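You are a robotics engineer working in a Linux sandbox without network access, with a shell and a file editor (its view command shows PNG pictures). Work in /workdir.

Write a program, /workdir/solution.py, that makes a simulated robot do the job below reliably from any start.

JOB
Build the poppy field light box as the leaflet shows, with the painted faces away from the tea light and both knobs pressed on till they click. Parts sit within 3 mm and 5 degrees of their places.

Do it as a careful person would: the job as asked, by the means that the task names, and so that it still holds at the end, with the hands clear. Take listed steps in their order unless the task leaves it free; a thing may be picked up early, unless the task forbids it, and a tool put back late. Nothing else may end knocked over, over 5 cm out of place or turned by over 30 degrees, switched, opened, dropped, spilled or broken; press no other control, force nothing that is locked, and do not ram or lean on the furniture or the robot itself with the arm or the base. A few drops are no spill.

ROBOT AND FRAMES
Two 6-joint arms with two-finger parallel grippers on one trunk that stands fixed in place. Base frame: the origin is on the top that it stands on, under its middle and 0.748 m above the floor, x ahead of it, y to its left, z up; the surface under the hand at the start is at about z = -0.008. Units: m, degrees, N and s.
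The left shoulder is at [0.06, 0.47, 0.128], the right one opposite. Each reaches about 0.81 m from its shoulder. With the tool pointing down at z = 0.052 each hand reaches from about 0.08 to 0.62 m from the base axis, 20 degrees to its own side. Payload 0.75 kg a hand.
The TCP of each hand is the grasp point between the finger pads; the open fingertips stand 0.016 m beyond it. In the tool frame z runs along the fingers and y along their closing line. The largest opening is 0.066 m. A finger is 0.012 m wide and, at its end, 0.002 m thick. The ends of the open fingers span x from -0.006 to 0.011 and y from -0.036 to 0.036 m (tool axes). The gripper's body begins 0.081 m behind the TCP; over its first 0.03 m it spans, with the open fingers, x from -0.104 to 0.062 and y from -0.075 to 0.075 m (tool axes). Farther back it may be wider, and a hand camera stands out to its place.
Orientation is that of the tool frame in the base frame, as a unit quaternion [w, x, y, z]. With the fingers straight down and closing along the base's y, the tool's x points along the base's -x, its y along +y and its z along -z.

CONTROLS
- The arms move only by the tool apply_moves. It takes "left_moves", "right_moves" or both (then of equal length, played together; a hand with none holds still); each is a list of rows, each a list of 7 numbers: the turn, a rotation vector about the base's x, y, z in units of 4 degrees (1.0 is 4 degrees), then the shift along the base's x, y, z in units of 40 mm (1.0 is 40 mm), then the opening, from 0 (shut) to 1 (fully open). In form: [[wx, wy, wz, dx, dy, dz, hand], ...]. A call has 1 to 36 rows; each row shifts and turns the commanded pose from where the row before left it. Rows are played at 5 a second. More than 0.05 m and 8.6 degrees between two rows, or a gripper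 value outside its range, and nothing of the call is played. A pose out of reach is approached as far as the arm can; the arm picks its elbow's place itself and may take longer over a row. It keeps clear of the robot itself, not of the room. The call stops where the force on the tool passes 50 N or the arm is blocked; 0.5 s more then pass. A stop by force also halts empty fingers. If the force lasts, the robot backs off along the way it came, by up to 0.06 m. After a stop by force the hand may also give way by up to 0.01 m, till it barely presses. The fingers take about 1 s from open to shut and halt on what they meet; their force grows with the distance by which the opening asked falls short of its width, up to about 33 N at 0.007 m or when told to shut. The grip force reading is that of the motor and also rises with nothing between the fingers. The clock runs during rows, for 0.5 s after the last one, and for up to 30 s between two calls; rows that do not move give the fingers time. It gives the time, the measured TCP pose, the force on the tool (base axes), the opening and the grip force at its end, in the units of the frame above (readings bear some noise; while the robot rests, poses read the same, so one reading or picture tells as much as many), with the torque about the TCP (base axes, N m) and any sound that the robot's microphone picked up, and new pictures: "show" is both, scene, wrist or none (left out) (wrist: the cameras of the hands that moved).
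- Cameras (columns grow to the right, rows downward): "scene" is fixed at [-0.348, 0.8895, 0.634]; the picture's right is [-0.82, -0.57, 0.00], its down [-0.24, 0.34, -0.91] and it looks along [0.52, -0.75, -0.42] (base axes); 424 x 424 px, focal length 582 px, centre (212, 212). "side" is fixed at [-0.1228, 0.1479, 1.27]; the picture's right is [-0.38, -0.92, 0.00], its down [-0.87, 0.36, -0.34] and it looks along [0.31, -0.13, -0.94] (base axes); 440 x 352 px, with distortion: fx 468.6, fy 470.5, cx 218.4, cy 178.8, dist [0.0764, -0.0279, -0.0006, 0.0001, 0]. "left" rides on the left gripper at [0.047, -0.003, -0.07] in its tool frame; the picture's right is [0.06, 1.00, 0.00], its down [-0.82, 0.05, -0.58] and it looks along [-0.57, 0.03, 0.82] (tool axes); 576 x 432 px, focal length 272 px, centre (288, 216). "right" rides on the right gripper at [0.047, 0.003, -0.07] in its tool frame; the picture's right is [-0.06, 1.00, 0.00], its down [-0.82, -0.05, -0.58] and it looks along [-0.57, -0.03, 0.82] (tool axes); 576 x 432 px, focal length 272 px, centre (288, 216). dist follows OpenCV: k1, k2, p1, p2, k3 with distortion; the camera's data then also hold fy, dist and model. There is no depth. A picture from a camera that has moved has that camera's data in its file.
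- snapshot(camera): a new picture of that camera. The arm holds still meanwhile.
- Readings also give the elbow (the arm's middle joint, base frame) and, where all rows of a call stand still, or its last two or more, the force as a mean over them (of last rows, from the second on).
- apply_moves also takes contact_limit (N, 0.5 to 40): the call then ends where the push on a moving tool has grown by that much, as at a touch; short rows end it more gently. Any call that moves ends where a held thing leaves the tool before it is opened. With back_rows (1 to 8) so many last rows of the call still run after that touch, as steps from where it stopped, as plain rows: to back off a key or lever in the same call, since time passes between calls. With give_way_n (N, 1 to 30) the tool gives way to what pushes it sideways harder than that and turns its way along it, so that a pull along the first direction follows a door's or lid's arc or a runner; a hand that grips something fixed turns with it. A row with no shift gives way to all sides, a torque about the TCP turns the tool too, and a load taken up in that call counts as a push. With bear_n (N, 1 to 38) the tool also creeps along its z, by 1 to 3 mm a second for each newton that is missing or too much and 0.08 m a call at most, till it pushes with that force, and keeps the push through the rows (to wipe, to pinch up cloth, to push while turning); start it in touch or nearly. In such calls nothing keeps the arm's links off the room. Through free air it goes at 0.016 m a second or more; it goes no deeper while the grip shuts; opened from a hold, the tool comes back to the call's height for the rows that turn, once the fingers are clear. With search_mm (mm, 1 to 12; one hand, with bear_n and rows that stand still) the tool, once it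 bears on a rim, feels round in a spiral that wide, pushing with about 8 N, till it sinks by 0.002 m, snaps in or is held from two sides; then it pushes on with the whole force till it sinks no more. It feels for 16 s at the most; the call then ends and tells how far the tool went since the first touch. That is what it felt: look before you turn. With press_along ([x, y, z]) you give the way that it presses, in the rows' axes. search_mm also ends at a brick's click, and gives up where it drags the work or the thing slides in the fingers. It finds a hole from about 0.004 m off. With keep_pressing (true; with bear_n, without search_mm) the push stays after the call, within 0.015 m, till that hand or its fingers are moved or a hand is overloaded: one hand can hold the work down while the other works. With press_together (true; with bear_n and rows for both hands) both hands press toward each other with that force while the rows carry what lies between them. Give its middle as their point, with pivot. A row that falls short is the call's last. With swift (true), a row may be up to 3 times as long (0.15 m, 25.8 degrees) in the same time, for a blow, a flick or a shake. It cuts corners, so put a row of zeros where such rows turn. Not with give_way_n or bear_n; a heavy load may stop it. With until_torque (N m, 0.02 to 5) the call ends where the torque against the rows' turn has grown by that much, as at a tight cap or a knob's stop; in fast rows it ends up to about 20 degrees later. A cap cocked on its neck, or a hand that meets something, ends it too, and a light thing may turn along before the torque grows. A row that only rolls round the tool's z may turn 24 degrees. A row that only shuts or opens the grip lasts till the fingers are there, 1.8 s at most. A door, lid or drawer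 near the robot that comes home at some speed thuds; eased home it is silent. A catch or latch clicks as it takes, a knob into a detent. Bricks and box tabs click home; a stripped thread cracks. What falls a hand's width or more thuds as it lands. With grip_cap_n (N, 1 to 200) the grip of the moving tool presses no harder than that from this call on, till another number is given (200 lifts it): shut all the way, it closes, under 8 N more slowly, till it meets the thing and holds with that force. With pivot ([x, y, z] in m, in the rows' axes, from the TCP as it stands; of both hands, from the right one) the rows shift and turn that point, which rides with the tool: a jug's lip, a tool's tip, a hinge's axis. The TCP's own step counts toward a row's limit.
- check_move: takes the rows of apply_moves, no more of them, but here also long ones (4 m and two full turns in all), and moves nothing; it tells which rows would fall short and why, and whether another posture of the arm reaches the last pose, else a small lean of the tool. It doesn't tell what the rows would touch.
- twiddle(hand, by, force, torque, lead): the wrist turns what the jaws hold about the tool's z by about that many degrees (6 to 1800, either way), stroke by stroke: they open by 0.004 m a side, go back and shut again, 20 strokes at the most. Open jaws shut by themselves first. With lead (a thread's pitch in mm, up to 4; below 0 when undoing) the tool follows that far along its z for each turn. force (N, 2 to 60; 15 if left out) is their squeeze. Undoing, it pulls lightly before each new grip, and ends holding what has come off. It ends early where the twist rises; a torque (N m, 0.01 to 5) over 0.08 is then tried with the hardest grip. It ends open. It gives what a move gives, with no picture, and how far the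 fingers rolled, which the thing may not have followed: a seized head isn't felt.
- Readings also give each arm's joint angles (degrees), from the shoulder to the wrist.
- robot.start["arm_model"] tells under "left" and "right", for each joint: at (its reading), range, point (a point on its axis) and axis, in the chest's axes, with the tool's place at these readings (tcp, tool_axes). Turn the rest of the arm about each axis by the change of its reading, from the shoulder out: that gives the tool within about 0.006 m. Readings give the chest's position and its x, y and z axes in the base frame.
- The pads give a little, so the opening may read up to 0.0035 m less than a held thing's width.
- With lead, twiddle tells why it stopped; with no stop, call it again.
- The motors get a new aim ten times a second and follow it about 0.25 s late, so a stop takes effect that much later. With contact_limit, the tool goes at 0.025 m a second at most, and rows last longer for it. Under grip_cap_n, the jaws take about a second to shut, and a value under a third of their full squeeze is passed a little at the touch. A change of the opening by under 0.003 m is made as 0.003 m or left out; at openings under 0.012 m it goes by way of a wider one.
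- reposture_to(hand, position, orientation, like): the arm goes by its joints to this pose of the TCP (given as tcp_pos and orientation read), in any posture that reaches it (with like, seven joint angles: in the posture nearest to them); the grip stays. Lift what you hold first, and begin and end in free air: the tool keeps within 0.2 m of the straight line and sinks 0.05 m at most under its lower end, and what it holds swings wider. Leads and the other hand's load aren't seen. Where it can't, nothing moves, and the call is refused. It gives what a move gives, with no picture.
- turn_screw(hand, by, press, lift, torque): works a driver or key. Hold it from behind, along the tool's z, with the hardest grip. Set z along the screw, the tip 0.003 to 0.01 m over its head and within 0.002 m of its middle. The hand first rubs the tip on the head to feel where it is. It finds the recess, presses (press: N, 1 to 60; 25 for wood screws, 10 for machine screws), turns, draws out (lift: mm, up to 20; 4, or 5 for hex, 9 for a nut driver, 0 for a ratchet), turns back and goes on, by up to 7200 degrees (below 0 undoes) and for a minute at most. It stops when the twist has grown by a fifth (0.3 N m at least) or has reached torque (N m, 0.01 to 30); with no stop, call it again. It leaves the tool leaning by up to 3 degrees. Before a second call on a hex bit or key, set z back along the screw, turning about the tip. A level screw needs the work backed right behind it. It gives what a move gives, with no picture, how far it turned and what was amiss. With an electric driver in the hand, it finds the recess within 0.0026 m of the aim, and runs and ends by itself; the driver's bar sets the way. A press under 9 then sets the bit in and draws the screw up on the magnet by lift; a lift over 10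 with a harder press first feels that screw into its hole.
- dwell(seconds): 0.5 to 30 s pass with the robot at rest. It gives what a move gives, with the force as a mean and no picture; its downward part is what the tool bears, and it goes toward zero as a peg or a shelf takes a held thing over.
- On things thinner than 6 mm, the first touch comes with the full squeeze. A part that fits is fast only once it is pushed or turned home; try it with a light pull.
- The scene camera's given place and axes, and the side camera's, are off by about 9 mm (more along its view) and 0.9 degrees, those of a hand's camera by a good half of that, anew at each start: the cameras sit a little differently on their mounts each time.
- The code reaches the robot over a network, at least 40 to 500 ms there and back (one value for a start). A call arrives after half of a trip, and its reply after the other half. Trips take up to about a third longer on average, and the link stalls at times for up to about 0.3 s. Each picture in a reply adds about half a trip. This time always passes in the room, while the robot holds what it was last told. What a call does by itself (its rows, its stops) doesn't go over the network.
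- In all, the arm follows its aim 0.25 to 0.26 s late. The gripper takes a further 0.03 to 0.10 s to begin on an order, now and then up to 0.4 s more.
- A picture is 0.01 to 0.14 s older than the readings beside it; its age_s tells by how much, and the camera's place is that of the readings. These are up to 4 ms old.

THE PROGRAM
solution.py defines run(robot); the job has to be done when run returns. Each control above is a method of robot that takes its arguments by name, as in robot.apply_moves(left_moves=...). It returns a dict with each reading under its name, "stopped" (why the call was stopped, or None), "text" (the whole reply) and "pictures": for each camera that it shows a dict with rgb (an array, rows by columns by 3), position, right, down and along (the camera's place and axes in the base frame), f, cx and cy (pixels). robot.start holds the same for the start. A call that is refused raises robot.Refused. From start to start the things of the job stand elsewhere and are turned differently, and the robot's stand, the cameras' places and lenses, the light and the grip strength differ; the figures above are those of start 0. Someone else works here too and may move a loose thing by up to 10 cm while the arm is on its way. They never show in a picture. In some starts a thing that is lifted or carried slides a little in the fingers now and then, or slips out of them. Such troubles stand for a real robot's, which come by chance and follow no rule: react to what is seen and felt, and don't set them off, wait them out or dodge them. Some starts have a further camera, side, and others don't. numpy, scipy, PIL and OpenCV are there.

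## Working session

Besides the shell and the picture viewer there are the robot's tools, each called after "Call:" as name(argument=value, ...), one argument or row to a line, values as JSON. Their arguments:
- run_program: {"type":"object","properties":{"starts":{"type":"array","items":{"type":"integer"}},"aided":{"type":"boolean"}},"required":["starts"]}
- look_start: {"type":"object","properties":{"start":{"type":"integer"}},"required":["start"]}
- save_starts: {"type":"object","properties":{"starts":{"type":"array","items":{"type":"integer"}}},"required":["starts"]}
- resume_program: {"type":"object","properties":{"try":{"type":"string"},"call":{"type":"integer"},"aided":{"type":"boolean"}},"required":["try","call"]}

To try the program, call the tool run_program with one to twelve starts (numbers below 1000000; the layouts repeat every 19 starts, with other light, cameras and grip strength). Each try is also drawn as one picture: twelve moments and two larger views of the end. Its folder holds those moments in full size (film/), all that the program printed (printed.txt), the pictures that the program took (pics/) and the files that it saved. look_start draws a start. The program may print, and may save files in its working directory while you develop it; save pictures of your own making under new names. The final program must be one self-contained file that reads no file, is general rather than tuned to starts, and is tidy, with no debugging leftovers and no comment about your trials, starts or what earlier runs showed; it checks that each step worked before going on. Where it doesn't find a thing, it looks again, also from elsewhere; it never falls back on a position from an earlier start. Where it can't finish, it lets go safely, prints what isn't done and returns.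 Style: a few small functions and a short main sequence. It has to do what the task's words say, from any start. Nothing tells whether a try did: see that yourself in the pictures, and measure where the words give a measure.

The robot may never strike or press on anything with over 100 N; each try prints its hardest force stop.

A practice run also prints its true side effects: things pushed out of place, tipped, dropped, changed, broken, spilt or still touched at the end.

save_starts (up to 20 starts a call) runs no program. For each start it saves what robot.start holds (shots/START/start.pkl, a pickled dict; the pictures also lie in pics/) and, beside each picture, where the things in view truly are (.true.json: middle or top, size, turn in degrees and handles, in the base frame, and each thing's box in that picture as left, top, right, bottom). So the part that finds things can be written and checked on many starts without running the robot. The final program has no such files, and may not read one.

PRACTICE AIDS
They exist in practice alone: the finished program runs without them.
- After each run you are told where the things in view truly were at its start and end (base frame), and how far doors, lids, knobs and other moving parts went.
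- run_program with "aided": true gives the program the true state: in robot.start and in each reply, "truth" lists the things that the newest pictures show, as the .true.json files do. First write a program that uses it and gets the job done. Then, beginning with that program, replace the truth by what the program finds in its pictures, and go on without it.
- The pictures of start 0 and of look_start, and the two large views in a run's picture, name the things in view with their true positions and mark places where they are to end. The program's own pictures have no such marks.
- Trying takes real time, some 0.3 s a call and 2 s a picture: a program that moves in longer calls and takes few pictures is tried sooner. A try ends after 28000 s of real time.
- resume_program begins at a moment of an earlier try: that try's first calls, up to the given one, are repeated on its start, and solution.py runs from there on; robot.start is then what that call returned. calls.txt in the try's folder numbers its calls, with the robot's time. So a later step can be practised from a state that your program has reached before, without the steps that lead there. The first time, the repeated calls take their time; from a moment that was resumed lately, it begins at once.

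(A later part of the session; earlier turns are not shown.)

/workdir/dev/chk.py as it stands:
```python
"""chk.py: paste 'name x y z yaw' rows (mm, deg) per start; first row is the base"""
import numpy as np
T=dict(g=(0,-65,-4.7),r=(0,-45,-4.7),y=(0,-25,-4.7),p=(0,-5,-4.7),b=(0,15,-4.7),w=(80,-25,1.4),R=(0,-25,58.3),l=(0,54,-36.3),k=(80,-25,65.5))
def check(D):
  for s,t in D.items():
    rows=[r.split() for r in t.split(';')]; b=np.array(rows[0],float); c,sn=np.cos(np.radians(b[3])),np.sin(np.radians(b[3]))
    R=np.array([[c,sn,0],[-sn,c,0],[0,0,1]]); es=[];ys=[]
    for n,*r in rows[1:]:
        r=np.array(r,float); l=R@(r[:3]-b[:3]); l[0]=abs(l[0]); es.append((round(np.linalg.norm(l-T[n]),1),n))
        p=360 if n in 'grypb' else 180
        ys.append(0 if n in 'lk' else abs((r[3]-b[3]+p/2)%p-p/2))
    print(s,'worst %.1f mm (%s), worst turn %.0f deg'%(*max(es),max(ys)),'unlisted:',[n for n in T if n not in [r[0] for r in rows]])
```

Call:
run_program(
  starts=[161728,633064,15322,124707,904052,942908,46585,559979,712037,745163,184230,236871],
)

```text
start 161728: the program ran to its end; ended at 1511 s after 566 calls; force stops 0; side effects: none; picture: runs/065_start161728/film.png
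truly, at the start (base frame, m): grooved base middle [0.262, 0.016, 0.055], turned -85.0 degrees; green grass panel middle [0.294, 0.231, 0.048], turned -85.0 degrees; red poppy panel middle [0.186, 0.221, 0.048], turned -85.0 degrees; yellow wheat panel middle [0.33, 0.234, 0.048], turned -85.0 degrees; purple hill panel middle [0.258, 0.227, 0.048], turned -85.0 degrees; blue sky panel middle [0.222, 0.224, 0.048], turned -85.0 degrees; side wall middle [0.358, -0.13, 0.042], turned -88.0 degrees; side wall middle [0.36, -0.182, 0.042], turned -88.0 degrees; case roof middle [0.225, -0.217, 0.01], turned -88.0 degrees; electric tea light middle [0.389, -0.266, 0.016], turned -88.0 degrees; dark wooden knob middle [0.353, -0.217, 0.007], turned 97.0 degrees; dark wooden knob middle [0.33, -0.295, 0.01], turned -88.0 degrees; case parts board middle [0.293, -0.215, 0.0], turned -88.0 degrees; light box leaflet middle [0.532, 0.031, 0.124], turned -89.0 degrees; cut-out board middle [0.258, 0.227, 0.001], turned -85.0 degrees; napkin middle [0.397, -0.422, 0.019], its own corners [[0.41, -0.343, -0.006], [0.497, -0.468, -0.001], [0.366, -0.526, -0.008], [0.265, -0.382, -0.008]], 31% lying open
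truly, at the end (base frame, m): grooved base middle [0.263, 0.016, 0.055], turned -85.0 degrees; green grass panel middle [0.198, 0.01, 0.05], turned -85.0 degrees; red poppy panel middle [0.218, 0.012, 0.05], turned -85.0 degrees; yellow wheat panel middle [0.239, 0.013, 0.05], turned -85.0 degrees; purple hill panel middle [0.258, 0.016, 0.05], turned -85.0 degrees; blue sky panel middle [0.278, 0.018, 0.05], turned -84.0 degrees; side wall middle [0.231, 0.093, 0.056], turned -84.0 degrees; side wall middle [0.246, -0.067, 0.056], turned -85.0 degrees; case roof middle [0.238, 0.013, 0.113], turned -84.0 degrees; electric tea light middle [0.317, 0.02, 0.018], turned -129.0 degrees; dark wooden knob middle [0.246, -0.066, 0.12], turned -66.0 degrees; dark wooden knob middle [0.231, 0.093, 0.12], turned 67.0 degrees; napkin middle [0.397, -0.422, 0.019], its own corners [[0.41, -0.343, -0.006], [0.497, -0.468, -0.001], [0.366, -0.526, -0.008], [0.265, -0.382, -0.008]], 31% lying open; yellow t-shirt middle [0.343, 0.463, 0.014], its own corners (two of the hem, then the upper outer ends) [[0.317, 0.414, -0.007], [0.285, 0.474, -0.007], [0.312, 0.51, -0.007], [0.414, 0.387, -0.007]], the middle of its top edge [0.334, 0.491, 0.022], 29% lying open; case parts board middle [0.293, -0.215, 0.0], turned -88.0 degrees; cut-out board middle [0.251, 0.231, 0.001], turned -85.0 degrees
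The light box is built.

start 633064: the program ran to its end; ended at 1254 s after 460 calls; force stops 0; side effects: none; picture: runs/065_start633064/film.png
truly, at the start (base frame, m): grooved base middle [0.181, -0.007, 0.061], turned 169.0 degrees; green grass panel middle [0.282, 0.203, 0.054], turned -89.0 degrees; red poppy panel middle [0.174, 0.201, 0.054], turned -89.0 degrees; yellow wheat panel middle [0.318, 0.204, 0.054], turned -89.0 degrees; purple hill panel middle [0.246, 0.202, 0.054], turned -89.0 degrees; blue sky panel middle [0.21, 0.202, 0.054], turned -89.0 degrees; side wall middle [0.342, -0.166, 0.048], turned -89.0 degrees; side wall middle [0.343, -0.218, 0.048], turned -89.0 degrees; case roof middle [0.208, -0.25, 0.016], turned -89.0 degrees; electric tea light middle [0.371, -0.302, 0.022], turned -89.0 degrees; dark wooden knob middle [0.31, -0.276, 0.016], turned -89.0 degrees; dark wooden knob middle [0.312, -0.33, 0.016], turned -89.0 degrees; light box leaflet middle [0.519, -0.053, 0.131], turned -89.0 degrees; cut-out board middle [0.246, 0.202, 0.007], turned -89.0 degrees; case parts board middle [0.276, -0.249, 0.006], turned -89.0 degrees; napkin middle [0.376, -0.458, 0.025], its own corners [[0.391, -0.379, 0.0], [0.475, -0.506, 0.005], [0.344, -0.561, -0.002], [0.244, -0.416, -0.001]], 31% lying open
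truly, at the end (base frame, m): grooved base middle [0.228, -0.024, 0.061], turned 169.0 degrees; green grass panel middle [0.24, 0.04, 0.056], turned 169.0 degrees; red poppy panel middle [0.236, 0.02, 0.056], turned 169.0 degrees; yellow wheat panel middle [0.232, 0.001, 0.056], turned 169.0 degrees; purple hill panel middle [0.228, -0.019, 0.056], turned 169.0 degrees; blue sky panel middle [0.224, -0.038, 0.056], turned 169.0 degrees; side wall middle [0.155, 0.017, 0.062], turned 169.0 degrees; side wall middle [0.311, -0.015, 0.062], turned 170.0 degrees; case roof middle [0.232, 0.001, 0.119], turned -11.0 degrees; electric tea light middle [0.217, -0.077, 0.024], turned 39.0 degrees; dark wooden knob middle [0.311, -0.015, 0.126], turned -161.0 degrees; dark wooden knob middle [0.154, 0.016, 0.126], turned 21.0 degrees; yellow t-shirt middle [0.336, 0.428, 0.02], its own corners (two of the hem, then the upper outer ends) [[0.309, 0.379, -0.001], [0.278, 0.439, 0.0], [0.306, 0.475, -0.001], [0.405, 0.35, -0.001]], the middle of its top edge [0.328, 0.456, 0.028], 29% lying open; napkin middle [0.376, -0.458, 0.025], its own corners [[0.391, -0.379, 0.0], [0.475, -0.506, 0.005], [0.344, -0.561, -0.002], [0.244, -0.416, -0.001]], 31% lying open; case parts board middle [0.276, -0.249, 0.006], turned -89.0 degrees; cut-out board middle [0.247, 0.203, 0.007], turned -89.0 degrees
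The light box is built.

start 15322: the program ran to its end; ended at 1204 s after 455 calls; force stops 0; side effects: none; picture: runs/065_start15322/film.png
truly, at the start (base frame, m): grooved base middle [0.294, -0.021, 0.057], turned -85.0 degrees; green grass panel middle [0.314, 0.219, 0.051], turned -79.0 degrees; red poppy panel middle [0.208, 0.199, 0.051], turned -79.0 degrees; yellow wheat panel middle [0.349, 0.226, 0.051], turned -79.0 degrees; purple hill panel middle [0.278, 0.213, 0.051], turned -79.0 degrees; blue sky panel middle [0.243, 0.206, 0.051], turned -79.0 degrees; side wall middle [0.395, -0.168, 0.045], turned -84.0 degrees; side wall middle [0.4, -0.22, 0.045], turned -84.0 degrees; case roof middle [0.268, -0.263, 0.013], turned -84.0 degrees; electric tea light middle [0.434, -0.302, 0.019], turned -84.0 degrees; dark wooden knob middle [0.372, -0.281, 0.013], turned -84.0 degrees; dark wooden knob middle [0.377, -0.335, 0.013], turned -84.0 degrees; case parts board middle [0.335, -0.256, 0.003], turned -84.0 degrees; cut-out board middle [0.278, 0.213, 0.004], turned -79.0 degrees; light box leaflet middle [0.555, 0.004, 0.127], turned -84.0 degrees; napkin middle [0.452, -0.457, 0.022], its own corners [[0.46, -0.377, -0.003], [0.554, -0.497, 0.002], [0.427, -0.562, -0.005], [0.317, -0.425, -0.005]], 31% lying open
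truly, at the end (base frame, m): grooved base middle [0.294, -0.021, 0.057], turned -85.0 degrees; green grass panel middle [0.23, -0.027, 0.053], turned -85.0 degrees; red poppy panel middle [0.25, -0.024, 0.053], turned -85.0 degrees; yellow wheat panel middle [0.269, -0.022, 0.053], turned -85.0 degrees; purple hill panel middle [0.289, -0.021, 0.053], turned -85.0 degrees; blue sky panel middle [0.309, -0.02, 0.053], turned -85.0 degrees; side wall middle [0.262, 0.057, 0.059], turned -85.0 degrees; side wall middle [0.278, -0.103, 0.059], turned -85.0 degrees; case roof middle [0.27, -0.023, 0.116], turned -85.0 degrees; electric tea light middle [0.349, -0.016, 0.021], turned -27.0 degrees; dark wooden knob middle [0.277, -0.103, 0.123], turned 170.0 degrees; dark wooden knob middle [0.262, 0.057, 0.123], turned 89.0 degrees; yellow t-shirt middle [0.343, 0.423, 0.017], its own corners (two of the hem, then the upper outer ends) [[0.32, 0.373, -0.004], [0.284, 0.43, -0.004], [0.309, 0.468, -0.005], [0.418, 0.351, -0.004]], the middle of its top edge [0.333, 0.451, 0.024], 29% lying open; case parts board middle [0.335, -0.256, 0.003], turned -84.0 degrees; napkin middle [0.452, -0.457, 0.022], its own corners [[0.46, -0.377, -0.003], [0.554, -0.497, 0.002], [0.427, -0.562, -0.005], [0.317, -0.425, -0.005]], 31% lying open; cut-out board middle [0.278, 0.212, 0.004], turned -79.0 degrees
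The light box is built.

start 124707: the program ran to its end; ended at 1229 s after 493 calls; force stops 0; side effects: none; picture: runs/065_start124707/film.png
truly, at the start (base frame, m): grooved base middle [0.217, 0.009, 0.06], turned -90.0 degrees; green grass panel middle [0.256, 0.24, 0.053], turned -90.0 degrees; red poppy panel middle [0.148, 0.24, 0.053], turned -90.0 degrees; yellow wheat panel middle [0.292, 0.241, 0.053], turned -90.0 degrees; purple hill panel middle [0.22, 0.24, 0.053], turned -90.0 degrees; blue sky panel middle [0.184, 0.24, 0.053], turned -90.0 degrees; side wall middle [0.321, -0.144, 0.047], turned -87.0 degrees; side wall middle [0.324, -0.196, 0.047], turned -87.0 degrees; case roof middle [0.19, -0.233, 0.016], turned -87.0 degrees; electric tea light middle [0.364, -0.246, 0.022], turned -72.0 degrees; dark wooden knob middle [0.293, -0.256, 0.016], turned -87.0 degrees; dark wooden knob middle [0.308, -0.325, 0.013], turned 32.0 degrees; light box leaflet middle [0.49, 0.059, 0.13], turned -87.0 degrees; case parts board middle [0.258, -0.23, 0.005], turned -87.0 degrees; cut-out board middle [0.22, 0.24, 0.006], turned -90.0 degrees; napkin middle [0.364, -0.436, 0.025], its own corners [[0.376, -0.356, -0.001], [0.464, -0.481, 0.004], [0.334, -0.54, -0.003], [0.231, -0.397, -0.002]], 31% lying open
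truly, at the end (base frame, m): grooved base middle [0.217, 0.009, 0.06], turned -90.0 degrees; green grass panel middle [0.152, 0.01, 0.055], turned -90.0 degrees; red poppy panel middle [0.172, 0.01, 0.055], turned -90.0 degrees; yellow wheat panel middle [0.192, 0.01, 0.055], turned -90.0 degrees; purple hill panel middle [0.212, 0.01, 0.055], turned -90.0 degrees; blue sky panel middle [0.232, 0.01, 0.055], turned -90.0 degrees; side wall middle [0.192, 0.089, 0.061], turned -90.0 degrees; side wall middle [0.191, -0.071, 0.061], turned -90.0 degrees; case roof middle [0.193, 0.01, 0.118], turned -90.0 degrees; electric tea light middle [0.271, 0.009, 0.024], turned 178.0 degrees; dark wooden knob middle [0.192, 0.089, 0.126], turned 63.0 degrees; dark wooden knob middle [0.192, -0.071, 0.126], turned -59.0 degrees; napkin middle [0.364, -0.436, 0.025], its own corners [[0.376, -0.356, -0.001], [0.464, -0.481, 0.005], [0.334, -0.54, -0.003], [0.231, -0.397, -0.002]], 30% lying open; yellow t-shirt middle [0.298, 0.448, 0.019], its own corners (two of the hem, then the upper outer ends) [[0.273, 0.399, -0.001], [0.24, 0.458, -0.001], [0.267, 0.495, -0.002], [0.37, 0.373, -0.002]], the middle of its top edge [0.289, 0.477, 0.027], 29% lying open; case parts board middle [0.258, -0.228, 0.005], turned -87.0 degrees; cut-out board middle [0.221, 0.241, 0.006], turned -90.0 degrees
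The light box is built.

start 904052: the program ran to its end; ended at 1572 s after 533 calls; force stops 0; side effects: none; picture: runs/065_start904052/film.png
truly, at the start (base frame, m): grooved base middle [0.272, 0.019, 0.058], turned -173.0 degrees; green grass panel middle [0.287, 0.223, 0.051], turned -92.0 degrees; red poppy panel middle [0.179, 0.226, 0.051], turned -92.0 degrees; yellow wheat panel middle [0.323, 0.222, 0.051], turned -92.0 degrees; purple hill panel middle [0.251, 0.224, 0.051], turned -92.0 degrees; blue sky panel middle [0.215, 0.225, 0.051], turned -92.0 degrees; side wall middle [0.328, -0.148, 0.045], turned -92.0 degrees; side wall middle [0.327, -0.2, 0.045], turned -92.0 degrees; case roof middle [0.19, -0.226, 0.013], turned -92.0 degrees; electric tea light middle [0.324, -0.27, 0.019], turned 46.0 degrees; dark wooden knob middle [0.329, -0.326, 0.01], turned 21.0 degrees; dark wooden knob middle [0.265, -0.317, 0.01], turned -149.0 degrees; light box leaflet middle [0.511, 0.022, 0.127], turned -91.0 degrees; cut-out board middle [0.251, 0.224, 0.004], turned -92.0 degrees; case parts board middle [0.258, -0.228, 0.003], turned -92.0 degrees; napkin middle [0.348, -0.442, 0.022], its own corners [[0.367, -0.363, -0.003], [0.445, -0.494, 0.002], [0.311, -0.543, -0.005], [0.219, -0.393, -0.005]], 31% lying open
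truly, at the end (base frame, m): grooved base middle [0.272, 0.019, 0.058], turned -173.0 degrees; green grass panel middle [0.264, 0.083, 0.053], turned -173.0 degrees; red poppy panel middle [0.266, 0.063, 0.053], turned -173.0 degrees; yellow wheat panel middle [0.269, 0.044, 0.053], turned -173.0 degrees; purple hill panel middle [0.272, 0.023, 0.053], turned -173.0 degrees; blue sky panel middle [0.273, 0.004, 0.053], turned -173.0 degrees; side wall middle [0.348, 0.054, 0.059], turned 8.0 degrees; side wall middle [0.189, 0.034, 0.059], turned -173.0 degrees; case roof middle [0.268, 0.044, 0.116], turned 8.0 degrees; electric tea light middle [0.279, -0.035, 0.021], turned 47.0 degrees; dark wooden knob middle [0.189, 0.033, 0.123], turned 32.0 degrees; dark wooden knob middle [0.348, 0.053, 0.123], turned -98.0 degrees; napkin middle [0.348, -0.442, 0.022], its own corners [[0.367, -0.363, -0.003], [0.445, -0.494, 0.002], [0.311, -0.543, -0.005], [0.219, -0.393, -0.005]], 31% lying open; yellow t-shirt middle [0.351, 0.445, 0.017], its own corners (two of the hem, then the upper outer ends) [[0.322, 0.398, -0.004], [0.294, 0.459, -0.004], [0.323, 0.493, -0.004], [0.417, 0.364, -0.004]], the middle of its top edge [0.344, 0.474, 0.025], 29% lying open; cut-out board middle [0.25, 0.224, 0.004], turned -92.0 degrees; case parts board middle [0.258, -0.228, 0.003], turned -91.0 degrees
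The light box is built.

start 942908: the program ran to its end; ended at 1180 s after 468 calls; force stops 0; side effects: none; picture: runs/065_start942908/film.png
truly, at the start (base frame, m): grooved base middle [0.279, 0.036, 0.061], turned -101.0 degrees; green grass panel middle [0.32, 0.262, 0.054], turned -90.0 degrees; red poppy panel middle [0.212, 0.261, 0.054], turned -90.0 degrees; yellow wheat panel middle [0.356, 0.262, 0.054], turned -90.0 degrees; purple hill panel middle [0.284, 0.261, 0.054], turned -90.0 degrees; blue sky panel middle [0.248, 0.261, 0.054], turned -90.0 degrees; side wall middle [0.371, -0.121, 0.048], turned -89.0 degrees; side wall middle [0.371, -0.173, 0.048], turned -89.0 degrees; case roof middle [0.236, -0.204, 0.016], turned -89.0 degrees; electric tea light middle [0.376, -0.293, 0.022], turned -166.0 degrees; dark wooden knob middle [0.326, -0.209, 0.013], turned 110.0 degrees; dark wooden knob middle [0.327, -0.303, 0.013], turned -4.0 degrees; case parts board middle [0.304, -0.203, 0.006], turned -89.0 degrees; light box leaflet middle [0.546, 0.036, 0.131], turned -89.0 degrees; cut-out board middle [0.284, 0.261, 0.007], turned -90.0 degrees; napkin middle [0.402, -0.414, 0.025], its own corners [[0.417, -0.334, 0.0], [0.5, -0.462, 0.005], [0.368, -0.516, -0.002], [0.27, -0.37, -0.001]], 31% lying open
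truly, at the end (base frame, m): grooved base middle [0.198, 0.052, 0.061], turned -99.0 degrees; green grass panel middle [0.134, 0.063, 0.056], turned -99.0 degrees; red poppy panel middle [0.153, 0.06, 0.056], turned -99.0 degrees; yellow wheat panel middle [0.173, 0.056, 0.056], turned -99.0 degrees; purple hill panel middle [0.193, 0.054, 0.056], turned -99.0 degrees; blue sky panel middle [0.212, 0.051, 0.056], turned -99.0 degrees; side wall middle [0.185, 0.135, 0.062], turned 81.0 degrees; side wall middle [0.161, -0.022, 0.062], turned -99.0 degrees; case roof middle [0.173, 0.056, 0.119], turned -99.0 degrees; electric tea light middle [0.252, 0.045, 0.024], turned -43.0 degrees; dark wooden knob middle [0.161, -0.023, 0.126], turned -119.0 degrees; dark wooden knob middle [0.185, 0.135, 0.126], turned -163.0 degrees; napkin middle [0.402, -0.414, 0.025], its own corners [[0.417, -0.334, 0.0], [0.5, -0.462, 0.005], [0.368, -0.516, -0.002], [0.27, -0.37, -0.001]], 31% lying open; cut-out board middle [0.284, 0.262, 0.007], turned -90.0 degrees; yellow t-shirt middle [0.371, 0.472, 0.02], its own corners (two of the hem, then the upper outer ends) [[0.344, 0.425, -0.001], [0.313, 0.485, 0.0], [0.342, 0.52, -0.001], [0.44, 0.394, -0.001]], the middle of its top edge [0.363, 0.501, 0.028], 29% lying open; case parts board middle [0.303, -0.203, 0.006], turned -89.0 degrees
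The light box is built.

start 46585: the program ran to its end; ended at 1122 s after 434 calls; force stops 0; side effects: none; picture: runs/065_start46585/film.png
truly, at the start (base frame, m): grooved base middle [0.308, 0.006, 0.059], turned -84.0 degrees; green grass panel middle [0.344, 0.223, 0.052], turned -87.0 degrees; red poppy panel middle [0.236, 0.218, 0.052], turned -87.0 degrees; yellow wheat panel middle [0.379, 0.225, 0.052], turned -87.0 degrees; purple hill panel middle [0.308, 0.221, 0.052], turned -87.0 degrees; blue sky panel middle [0.272, 0.22, 0.052], turned -87.0 degrees; side wall middle [0.421, -0.139, 0.046], turned -84.0 degrees; side wall middle [0.426, -0.191, 0.046], turned -84.0 degrees; case roof middle [0.294, -0.234, 0.014], turned -84.0 degrees; electric tea light middle [0.474, -0.292, 0.02], turned -74.0 degrees; dark wooden knob middle [0.398, -0.252, 0.014], turned -84.0 degrees; dark wooden knob middle [0.403, -0.305, 0.014], turned -84.0 degrees; cut-out board middle [0.308, 0.221, 0.005], turned -87.0 degrees; case parts board middle [0.361, -0.227, 0.004], turned -84.0 degrees; light box leaflet middle [0.579, 0.061, 0.128], turned -85.0 degrees; napkin middle [0.478, -0.428, 0.023], its own corners [[0.486, -0.348, -0.002], [0.58, -0.468, 0.003], [0.453, -0.533, -0.004], [0.343, -0.396, -0.004]], 31% lying open
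truly, at the end (base frame, m): grooved base middle [0.308, 0.005, 0.059], turned -84.0 degrees; green grass panel middle [0.244, -0.001, 0.054], turned -84.0 degrees; red poppy panel middle [0.263, 0.001, 0.054], turned -84.0 degrees; yellow wheat panel middle [0.283, 0.003, 0.054], turned -84.0 degrees; purple hill panel middle [0.303, 0.005, 0.054], turned -84.0 degrees; blue sky panel middle [0.323, 0.007, 0.054], turned -84.0 degrees; side wall middle [0.276, 0.082, 0.06], turned -84.0 degrees; side wall middle [0.292, -0.077, 0.06], turned -85.0 degrees; case roof middle [0.283, 0.002, 0.117], turned -84.0 degrees; electric tea light middle [0.362, 0.012, 0.022], turned 87.0 degrees; dark wooden knob middle [0.275, 0.082, 0.124], turned 34.0 degrees; dark wooden knob middle [0.292, -0.077, 0.124], turned -89.0 degrees; yellow t-shirt middle [0.369, 0.452, 0.018], its own corners (two of the hem, then the upper outer ends) [[0.346, 0.402, -0.003], [0.31, 0.459, -0.003], [0.335, 0.497, -0.003], [0.444, 0.38, -0.003]], the middle of its top edge [0.358, 0.48, 0.026], 29% lying open; napkin middle [0.478, -0.428, 0.023], its own corners [[0.486, -0.348, -0.002], [0.58, -0.468, 0.003], [0.453, -0.533, -0.004], [0.343, -0.396, -0.004]], 31% lying open; case parts board middle [0.361, -0.227, 0.004], turned -84.0 degrees; cut-out board middle [0.308, 0.221, 0.005], turned -87.0 degrees
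The light box is built.

start 559979: the program ran to its end; ended at 1201 s after 436 calls; force stops 0; side effects: none; picture: runs/065_start559979/film.png
truly, at the start (base frame, m): grooved base middle [0.295, 0.038, 0.057], turned -98.0 degrees; green grass panel middle [0.349, 0.243, 0.051], turned -98.0 degrees; red poppy panel middle [0.242, 0.258, 0.051], turned -98.0 degrees; yellow wheat panel middle [0.385, 0.238, 0.051], turned -98.0 degrees; purple hill panel middle [0.314, 0.248, 0.051], turned -98.0 degrees; blue sky panel middle [0.278, 0.253, 0.051], turned -98.0 degrees; side wall middle [0.363, -0.152, 0.045], turned -95.0 degrees; side wall middle [0.358, -0.204, 0.045], turned -95.0 degrees; case roof middle [0.22, -0.221, 0.013], turned -95.0 degrees; electric tea light middle [0.376, -0.291, 0.019], turned -95.0 degrees; dark wooden knob middle [0.346, -0.239, 0.01], turned 85.0 degrees; dark wooden knob middle [0.314, -0.312, 0.013], turned -95.0 degrees; case parts board middle [0.288, -0.227, 0.003], turned -95.0 degrees; cut-out board middle [0.314, 0.248, 0.004], turned -98.0 degrees; light box leaflet middle [0.552, -0.015, 0.127], turned -94.0 degrees; napkin middle [0.364, -0.446, 0.022], its own corners [[0.388, -0.369, -0.003], [0.458, -0.504, 0.002], [0.321, -0.545, -0.005], [0.238, -0.39, -0.005]], 31% lying open
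truly, at the end (base frame, m): grooved base middle [0.295, 0.038, 0.057], turned -98.0 degrees; green grass panel middle [0.23, 0.048, 0.053], turned -98.0 degrees; red poppy panel middle [0.25, 0.044, 0.053], turned -99.0 degrees; yellow wheat panel middle [0.27, 0.041, 0.053], turned -98.0 degrees; purple hill panel middle [0.289, 0.039, 0.053], turned -98.0 degrees; blue sky panel middle [0.31, 0.036, 0.053], turned -99.0 degrees; side wall middle [0.282, 0.121, 0.059], turned -98.0 degrees; side wall middle [0.258, -0.038, 0.059], turned 82.0 degrees; case roof middle [0.271, 0.042, 0.116], turned -98.0 degrees; electric tea light middle [0.348, 0.031, 0.021], turned 143.0 degrees; dark wooden knob middle [0.258, -0.038, 0.123], turned -86.0 degrees; dark wooden knob middle [0.282, 0.121, 0.123], turned -176.0 degrees; napkin middle [0.364, -0.446, 0.022], its own corners [[0.388, -0.369, -0.003], [0.458, -0.504, 0.002], [0.321, -0.545, -0.005], [0.238, -0.39, -0.005]], 30% lying open; yellow t-shirt middle [0.422, 0.438, 0.017], its own corners (two of the hem, then the upper outer ends) [[0.39, 0.394, -0.004], [0.365, 0.457, -0.004], [0.397, 0.489, -0.005], [0.482, 0.354, -0.004]], the middle of its top edge [0.417, 0.468, 0.024], 29% lying open; cut-out board middle [0.314, 0.248, 0.004], turned -98.0 degrees; case parts board middle [0.287, -0.228, 0.003], turned -95.0 degrees
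The light box is built.

start 712037: the program ran to its end; ended at 1274 s after 500 calls; force stops 0; side effects: none; picture: runs/065_start712037/film.png
truly, at the start (base frame, m): grooved base middle [0.271, 0.036, 0.053], turned -95.0 degrees; green grass panel middle [0.243, 0.245, 0.046], turned -84.0 degrees; red poppy panel middle [0.136, 0.233, 0.046], turned -84.0 degrees; yellow wheat panel middle [0.279, 0.248, 0.046], turned -84.0 degrees; purple hill panel middle [0.207, 0.241, 0.046], turned -84.0 degrees; blue sky panel middle [0.172, 0.237, 0.046], turned -84.0 degrees; side wall middle [0.334, -0.118, 0.041], turned -84.0 degrees; side wall middle [0.339, -0.17, 0.041], turned -84.0 degrees; case roof middle [0.207, -0.214, 0.009], turned -84.0 degrees; electric tea light middle [0.378, -0.223, 0.015], turned 0.0 degrees; dark wooden knob middle [0.312, -0.231, 0.009], turned -84.0 degrees; dark wooden knob middle [0.304, -0.292, 0.006], turned -129.0 degrees; case parts board middle [0.275, -0.207, -0.002], turned -84.0 degrees; light box leaflet middle [0.495, 0.046, 0.123], turned -83.0 degrees; cut-out board middle [0.207, 0.241, -0.001], turned -84.0 degrees; napkin middle [0.393, -0.407, 0.018], its own corners [[0.4, -0.326, -0.008], [0.495, -0.446, -0.002], [0.369, -0.512, -0.01], [0.258, -0.375, -0.009]], 31% lying open
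truly, at the end (base frame, m): grooved base middle [0.271, 0.037, 0.053], turned -94.0 degrees; green grass panel middle [0.207, 0.042, 0.048], turned -95.0 degrees; red poppy panel middle [0.227, 0.04, 0.048], turned -95.0 degrees; yellow wheat panel middle [0.246, 0.038, 0.048], turned -95.0 degrees; purple hill panel middle [0.266, 0.038, 0.048], turned -94.0 degrees; blue sky panel middle [0.286, 0.036, 0.048], turned -94.0 degrees; side wall middle [0.252, 0.118, 0.055], turned 86.0 degrees; side wall middle [0.24, -0.042, 0.055], turned 86.0 degrees; case roof middle [0.247, 0.039, 0.111], turned 85.0 degrees; electric tea light middle [0.326, 0.032, 0.017], turned -55.0 degrees; dark wooden knob middle [0.253, 0.118, 0.119], turned -177.0 degrees; dark wooden knob middle [0.24, -0.041, 0.119], turned -33.0 degrees; napkin middle [0.393, -0.407, 0.018], its own corners [[0.4, -0.326, -0.008], [0.495, -0.446, -0.002], [0.369, -0.512, -0.01], [0.258, -0.375, -0.009]], 31% lying open; yellow t-shirt middle [0.278, 0.473, 0.012], its own corners (two of the hem, then the upper outer ends) [[0.255, 0.422, -0.008], [0.219, 0.479, -0.008], [0.244, 0.517, -0.009], [0.353, 0.401, -0.009]], the middle of its top edge [0.267, 0.501, 0.02], 29% lying open; case parts board middle [0.275, -0.207, -0.002], turned -84.0 degrees; cut-out board middle [0.208, 0.241, -0.001], turned -84.0 degrees
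The light box is built.

start 745163: the program ran to its end; ended at 1068 s after 415 calls; force stops 0; side effects: none; picture: runs/065_start745163/film.png
truly, at the start (base frame, m): grooved base middle [0.262, -0.038, 0.061], turned 0.0 degrees; green grass panel middle [0.356, 0.171, 0.054], turned -98.0 degrees; red poppy panel middle [0.249, 0.186, 0.054], turned -98.0 degrees; yellow wheat panel middle [0.392, 0.166, 0.054], turned -98.0 degrees; purple hill panel middle [0.321, 0.176, 0.054], turned -98.0 degrees; blue sky panel middle [0.285, 0.181, 0.054], turned -98.0 degrees; side wall middle [0.365, -0.19, 0.048], turned -96.0 degrees; side wall middle [0.359, -0.242, 0.048], turned -96.0 degrees; case roof middle [0.22, -0.256, 0.016], turned -96.0 degrees; electric tea light middle [0.358, -0.299, 0.022], turned -61.0 degrees; dark wooden knob middle [0.305, -0.311, 0.013], turned -173.0 degrees; dark wooden knob middle [0.312, -0.349, 0.016], turned -96.0 degrees; cut-out board middle [0.321, 0.176, 0.007], turned -98.0 degrees; light box leaflet middle [0.56, -0.046, 0.13], turned -95.0 degrees; case parts board middle [0.288, -0.264, 0.006], turned -96.0 degrees; napkin middle [0.36, -0.485, 0.025], its own corners [[0.384, -0.408, 0.0], [0.451, -0.545, 0.005], [0.314, -0.582, -0.002], [0.234, -0.425, -0.002]], 31% lying open
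truly, at the end (base frame, m): grooved base middle [0.262, -0.038, 0.061], turned 0.0 degrees; green grass panel middle [0.261, -0.103, 0.056], turned 0.0 degrees; red poppy panel middle [0.261, -0.083, 0.056], turned 0.0 degrees; yellow wheat panel middle [0.263, -0.063, 0.056], turned 0.0 degrees; purple hill panel middle [0.261, -0.043, 0.056], turned 0.0 degrees; blue sky panel middle [0.262, -0.023, 0.056], turned 0.0 degrees; side wall middle [0.342, -0.063, 0.062], turned 180.0 degrees; side wall middle [0.182, -0.064, 0.062], turned 0.0 degrees; case roof middle [0.261, -0.064, 0.119], turned 0.0 degrees; electric tea light middle [0.261, 0.017, 0.024], turned -41.0 degrees; dark wooden knob middle [0.182, -0.063, 0.126], turned -21.0 degrees; dark wooden knob middle [0.342, -0.063, 0.126], turned 8.0 degrees; yellow t-shirt middle [0.437, 0.399, 0.02], its own corners (two of the hem, then the upper outer ends) [[0.405, 0.355, -0.001], [0.381, 0.418, -0.001], [0.414, 0.45, -0.001], [0.496, 0.313, -0.001]], the middle of its top edge [0.433, 0.428, 0.028], 29% lying open; case parts board middle [0.288, -0.264, 0.006], turned -96.0 degrees; napkin middle [0.36, -0.485, 0.025], its own corners [[0.384, -0.408, 0.0], [0.451, -0.545, 0.005], [0.314, -0.582, -0.002], [0.234, -0.425, -0.002]], 31% lying open; cut-out board middle [0.321, 0.176, 0.007], turned -98.0 degrees
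The light box is built.

start 184230: the program ran to its end; ended at 1174 s after 446 calls; force stops 0; side effects: none; picture: runs/065_start184230/film.png
truly, at the start (base frame, m): grooved base middle [0.164, -0.016, 0.057], turned 11.0 degrees; green grass panel middle [0.28, 0.205, 0.05], turned -91.0 degrees; red poppy panel middle [0.172, 0.207, 0.05], turned -91.0 degrees; yellow wheat panel middle [0.316, 0.204, 0.05], turned -91.0 degrees; purple hill panel middle [0.244, 0.205, 0.05], turned -91.0 degrees; blue sky panel middle [0.208, 0.206, 0.05], turned -91.0 degrees; side wall middle [0.326, -0.172, 0.044], turned -91.0 degrees; side wall middle [0.325, -0.224, 0.044], turned -91.0 degrees; case roof middle [0.189, -0.252, 0.013], turned -91.0 degrees; electric tea light middle [0.36, -0.268, 0.019], turned -98.0 degrees; dark wooden knob middle [0.29, -0.281, 0.013], turned -91.0 degrees; dark wooden knob middle [0.29, -0.335, 0.013], turned -91.0 degrees; light box leaflet middle [0.504, -0.019, 0.127], turned -91.0 degrees; case parts board middle [0.257, -0.253, 0.002], turned -91.0 degrees; napkin middle [0.351, -0.465, 0.022], its own corners [[0.367, -0.386, -0.004], [0.448, -0.516, 0.001], [0.315, -0.567, -0.006], [0.22, -0.419, -0.005]], 31% lying open; cut-out board middle [0.244, 0.205, 0.003], turned -91.0 degrees
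truly, at the end (base frame, m): grooved base middle [0.165, -0.015, 0.057], turned 11.0 degrees; green grass panel middle [0.176, -0.079, 0.052], turned 11.0 degrees; red poppy panel middle [0.174, -0.059, 0.052], turned 11.0 degrees; yellow wheat panel middle [0.17, -0.039, 0.052], turned 11.0 degrees; purple hill panel middle [0.165, -0.02, 0.052], turned 11.0 degrees; blue sky panel middle [0.162, 0.0, 0.052], turned 11.0 degrees; side wall middle [0.248, -0.025, 0.058], turned -169.0 degrees; side wall middle [0.091, -0.055, 0.058], turned -169.0 degrees; case roof middle [0.168, -0.039, 0.115], turned 11.0 degrees; electric tea light middle [0.154, 0.039, 0.021], turned -105.0 degrees; dark wooden knob middle [0.091, -0.055, 0.122], turned -177.0 degrees; dark wooden knob middle [0.248, -0.024, 0.122], turned 81.0 degrees; yellow t-shirt middle [0.338, 0.421, 0.016], its own corners (two of the hem, then the upper outer ends) [[0.31, 0.374, -0.004], [0.28, 0.435, -0.004], [0.31, 0.47, -0.005], [0.405, 0.342, -0.005]], the middle of its top edge [0.331, 0.451, 0.024], 29% lying open; napkin middle [0.351, -0.465, 0.022], its own corners [[0.367, -0.386, -0.004], [0.448, -0.516, 0.001], [0.315, -0.567, -0.006], [0.22, -0.419, -0.005]], 31% lying open; case parts board middle [0.256, -0.253, 0.002], turned -91.0 degrees; cut-out board middle [0.245, 0.205, 0.003], turned -91.0 degrees
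The light box is built.

start 236871: the program ran to its end; ended at 1205 s after 492 calls; force stops 0; side effects: none; picture: runs/065_start236871/film.png
truly, at the start (base frame, m): grooved base middle [0.293, -0.039, 0.059], turned -95.0 degrees; green grass panel middle [0.342, 0.179, 0.053], turned -89.0 degrees; red poppy panel middle [0.234, 0.177, 0.053], turned -89.0 degrees; yellow wheat panel middle [0.378, 0.18, 0.053], turned -89.0 degrees; purple hill panel middle [0.306, 0.178, 0.053], turned -89.0 degrees; blue sky panel middle [0.27, 0.178, 0.053], turned -89.0 degrees; side wall middle [0.389, -0.191, 0.047], turned -89.0 degrees; side wall middle [0.39, -0.243, 0.047], turned -89.0 degrees; case roof middle [0.254, -0.275, 0.015], turned -89.0 degrees; electric tea light middle [0.417, -0.327, 0.021], turned -89.0 degrees; dark wooden knob middle [0.356, -0.301, 0.015], turned -89.0 degrees; dark wooden knob middle [0.355, -0.36, 0.012], turned -110.0 degrees; case parts board middle [0.322, -0.274, 0.005], turned -89.0 degrees; cut-out board middle [0.306, 0.178, 0.006], turned -89.0 degrees; light box leaflet middle [0.563, -0.033, 0.129], turned -89.0 degrees; napkin middle [0.421, -0.484, 0.024], its own corners [[0.436, -0.404, -0.001], [0.52, -0.532, 0.004], [0.388, -0.587, -0.003], [0.29, -0.44, -0.003]], 31% lying open
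truly, at the end (base frame, m): grooved base middle [0.291, -0.039, 0.059], turned -97.0 degrees; green grass panel middle [0.226, -0.031, 0.055], turned -97.0 degrees; red poppy panel middle [0.246, -0.034, 0.055], turned -97.0 degrees; yellow wheat panel middle [0.266, -0.035, 0.055], turned -97.0 degrees; purple hill panel middle [0.286, -0.039, 0.055], turned -97.0 degrees; blue sky panel middle [0.306, -0.04, 0.055], turned -97.0 degrees; side wall middle [0.275, 0.044, 0.061], turned -97.0 degrees; side wall middle [0.257, -0.116, 0.061], turned 83.0 degrees; case roof middle [0.266, -0.036, 0.118], turned 83.0 degrees; electric tea light middle [0.344, -0.045, 0.023], turned 36.0 degrees; dark wooden knob middle [0.275, 0.044, 0.125], turned -4.0 degrees; dark wooden knob middle [0.257, -0.115, 0.125], turned -38.0 degrees; yellow t-shirt middle [0.387, 0.402, 0.019], its own corners (two of the hem, then the upper outer ends) [[0.36, 0.354, -0.002], [0.329, 0.414, -0.002], [0.357, 0.45, -0.003], [0.455, 0.325, -0.002]], the middle of its top edge [0.379, 0.431, 0.026], 29% lying open; case parts board middle [0.322, -0.274, 0.005], turned -89.0 degrees; napkin middle [0.421, -0.484, 0.024], its own corners [[0.436, -0.404, -0.001], [0.52, -0.532, 0.004], [0.388, -0.587, -0.003], [0.29, -0.44, -0.003]], 31% lying open; cut-out board middle [0.306, 0.178, 0.006], turned -89.0 degrees
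The light box is built.
```

```bash
cd /workdir && cat > /tmp/c65.py <<'EOF'
import sys; sys.path.insert(0,'/workdir/dev')
from chk import check
check({
161728:"263 16 55 -85;g 198 10 50 -85;r 218 12 50 -85;y 239 13 50 -85;p 258 16 50 -85;b 278 18 50 -84;w 231 93 56 -84;w 246 -67 56 -85;R 238 13 113 -84;l 317 20 18 0;k 246 -66 120 0;k 231 93 120 0",
633064:"228 -24 61 169;g 240 40 56 169;r 236 20 56 169;y 232 1 56 169;p 228 -19 56 169;b 224 -38 56 169;w 155 17 62 169;w 311 -15 62 170;R 232 1 119 -11;l 217 -77 24 0;k 311 -15 126 0;k 154 16 126 0",
15322:"294 -21 57 -85;g 230 -27 53 -85;r 250 -24 53 -85;y 269 -22 53 -85;p 289 -21 53 -85;b 309 -20 53 -85;w 262 57 59 -85;w 278 -103 59 -85;R 270 -23 116 -85;l 349 -16 21 0;k 277 -103 123 0;k 262 57 123 0",
124707:"217 9 60 -90;g 152 10 55 -90;r 172 10 55 -90;y 192 10 55 -90;p 212 10 55 -90;b 232 10 55 -90;w 192 89 61 -90;w 191 -71 61 -90;R 193 10 118 -90;l 271 9 24 0;k 192 89 126 0;k 192 -71 126 0",
904052:"272 19 58 -173;g 264 83 53 -173;r 266 63 53 -173;y 269 44 53 -173;p 272 23 53 -173;b 273 4 53 -173;w 348 54 59 8;w 189 34 59 -173;R 268 44 116 8;l 279 -35 21 0;k 189 33 123 0;k 348 53 123 0",
942908:"198 52 61 -99;g 134 63 56 -99;r 153 60 56 -99;y 173 56 56 -99;p 193 54 56 -99;b 212 51 56 -99;w 185 135 62 81;w 161 -22 62 -99;R 173 56 119 -99;l 252 45 24 0;k 161 -23 126 0;k 185 135 126 0",
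46585:"308 5 59 -84;g 244 -1 54 -84;r 263 1 54 -84;y 283 3 54 -84;p 303 5 54 -84;b 323 7 54 -84;w 276 82 60 -84;w 292 -77 60 -85;R 283 2 117 -84;l 362 12 22 0;k 275 82 124 0;k 292 -77 124 0",
559979:"295 38 57 -98;g 230 48 53 -98;r 250 44 53 -99;y 270 41 53 -98;p 289 39 53 -98;b 310 36 53 -99;w 282 121 59 -98;w 258 -38 59 82;R 271 42 116 -98;l 348 31 21 0;k 258 -38 123 0;k 282 121 123 0",
712037:"271 37 53 -94;g 207 42 48 -95;r 227 40 48 -95;y 246 38 48 -95;p 266 38 48 -94;b 286 36 48 -94;w 252 118 55 86;w 240 -42 55 86;R 247 39 111 85;l 326 32 17 0;k 253 118 119 0;k 240 -41 119 0",
745163:"262 -38 61 0;g 261 -103 56 0;r 261 -83 56 0;y 263 -63 56 0;p 261 -43 56 0;b 262 -23 56 0;w 342 -63 62 180;w 182 -64 62 0;R 261 -64 119 0;l 261 17 24 0;k 182 -63 126 0;k 342 -63 126 0",
184230:"165 -15 57 11;g 176 -79 52 11;r 174 -59 52 11;y 170 -39 52 11;p 165 -20 52 11;b 162 0 52 11;w 248 -25 58 -169;w 91 -55 58 -169;R 168 -39 115 11;l 154 39 21 0;k 91 -55 122 0;k 248 -24 122 0",
236871:"291 -39 59 -97;g 226 -31 55 -97;r 246 -34 55 -97;y 266 -35 55 -97;p 286 -39 55 -97;b 306 -40 55 -97;w 275 44 61 -97;w 257 -116 61 83;R 266 -36 118 83;l 344 -45 23 0;k 275 44 125 0;k 257 -115 125 0",
})
EOF
python3 /tmp/c65.py; cmp solution.py dev/final_v12.py && echo same; grep -n "open(\|pickle\|truth\|imwrite\|\.save(" solution.py | head; sed -n 1,30p solution.py
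```

```text
161728 worst 1.5 mm (w), worst turn 1 deg unlisted: []
633064 worst 1.5 mm (w), worst turn 1 deg unlisted: []
15322 worst 2.0 mm (w), worst turn 0 deg unlisted: []
124707 worst 1.4 mm (R), worst turn 0 deg unlisted: []
904052 worst 1.3 mm (k), worst turn 1 deg unlisted: []
942908 worst 1.7 mm (l), worst turn 0 deg unlisted: []
46585 worst 1.6 mm (l), worst turn 1 deg unlisted: []
559979 worst 1.3 mm (w), worst turn 1 deg unlisted: []
712037 worst 1.7 mm (l), worst turn 1 deg unlisted: []
745163 worst 1.6 mm (l), worst turn 0 deg unlisted: []
184230 worst 1.9 mm (R), worst turn 0 deg unlisted: []
236871 worst 1.2 mm (y), worst turn 0 deg unlisted: []
same
760:    saved, fits = scene.save(), []
768:        fits += [(value, colour, error, scene.save()) for value, error in rough_fits(body, views, colour)]
778:                best, body.match = scene.save(), match
1032:    saved, need = kit.save(), body.shape.need + (0.13 if body is kit.base else 0.07)
1152:    blank = kit.save()
1347:    saved, fits = kit.save(), {}
1352:                fits[body.match - doubt] = kit.save()
1424:    here, saved = arm.q, kit.save()
"""Builds the poppy field light box with two arms and their hand cameras.

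Every part is found by fitting its edges in the hand cameras' pictures. One Kalman filter holds the poses of all
things and the arms' calibration. While one hand fits a part, the other hand's camera watches it.
Lengths are in mm, angles in degrees, poses are 4 x 4 matrices and twists are (rotation in radians, shift).
"""
import copy
import itertools
import re

import cv2
import numpy as np
from numpy.linalg import inv, norm
from scipy.optimize import linear_sum_assignment
from scipy.spatial import ConvexHull
from scipy.spatial.distance import cdist
from scipy.spatial.transform import Rotation

RNG = np.random.default_rng(0)
X, Y, Z = 0, 1, 2


class Trouble(Exception):
    """A step did not work."""


SETBACKS = Trouble, ValueError  # numpy and scipy raise the latter where a fit breaks down


# ---------------------------------------------------------------- poses
```

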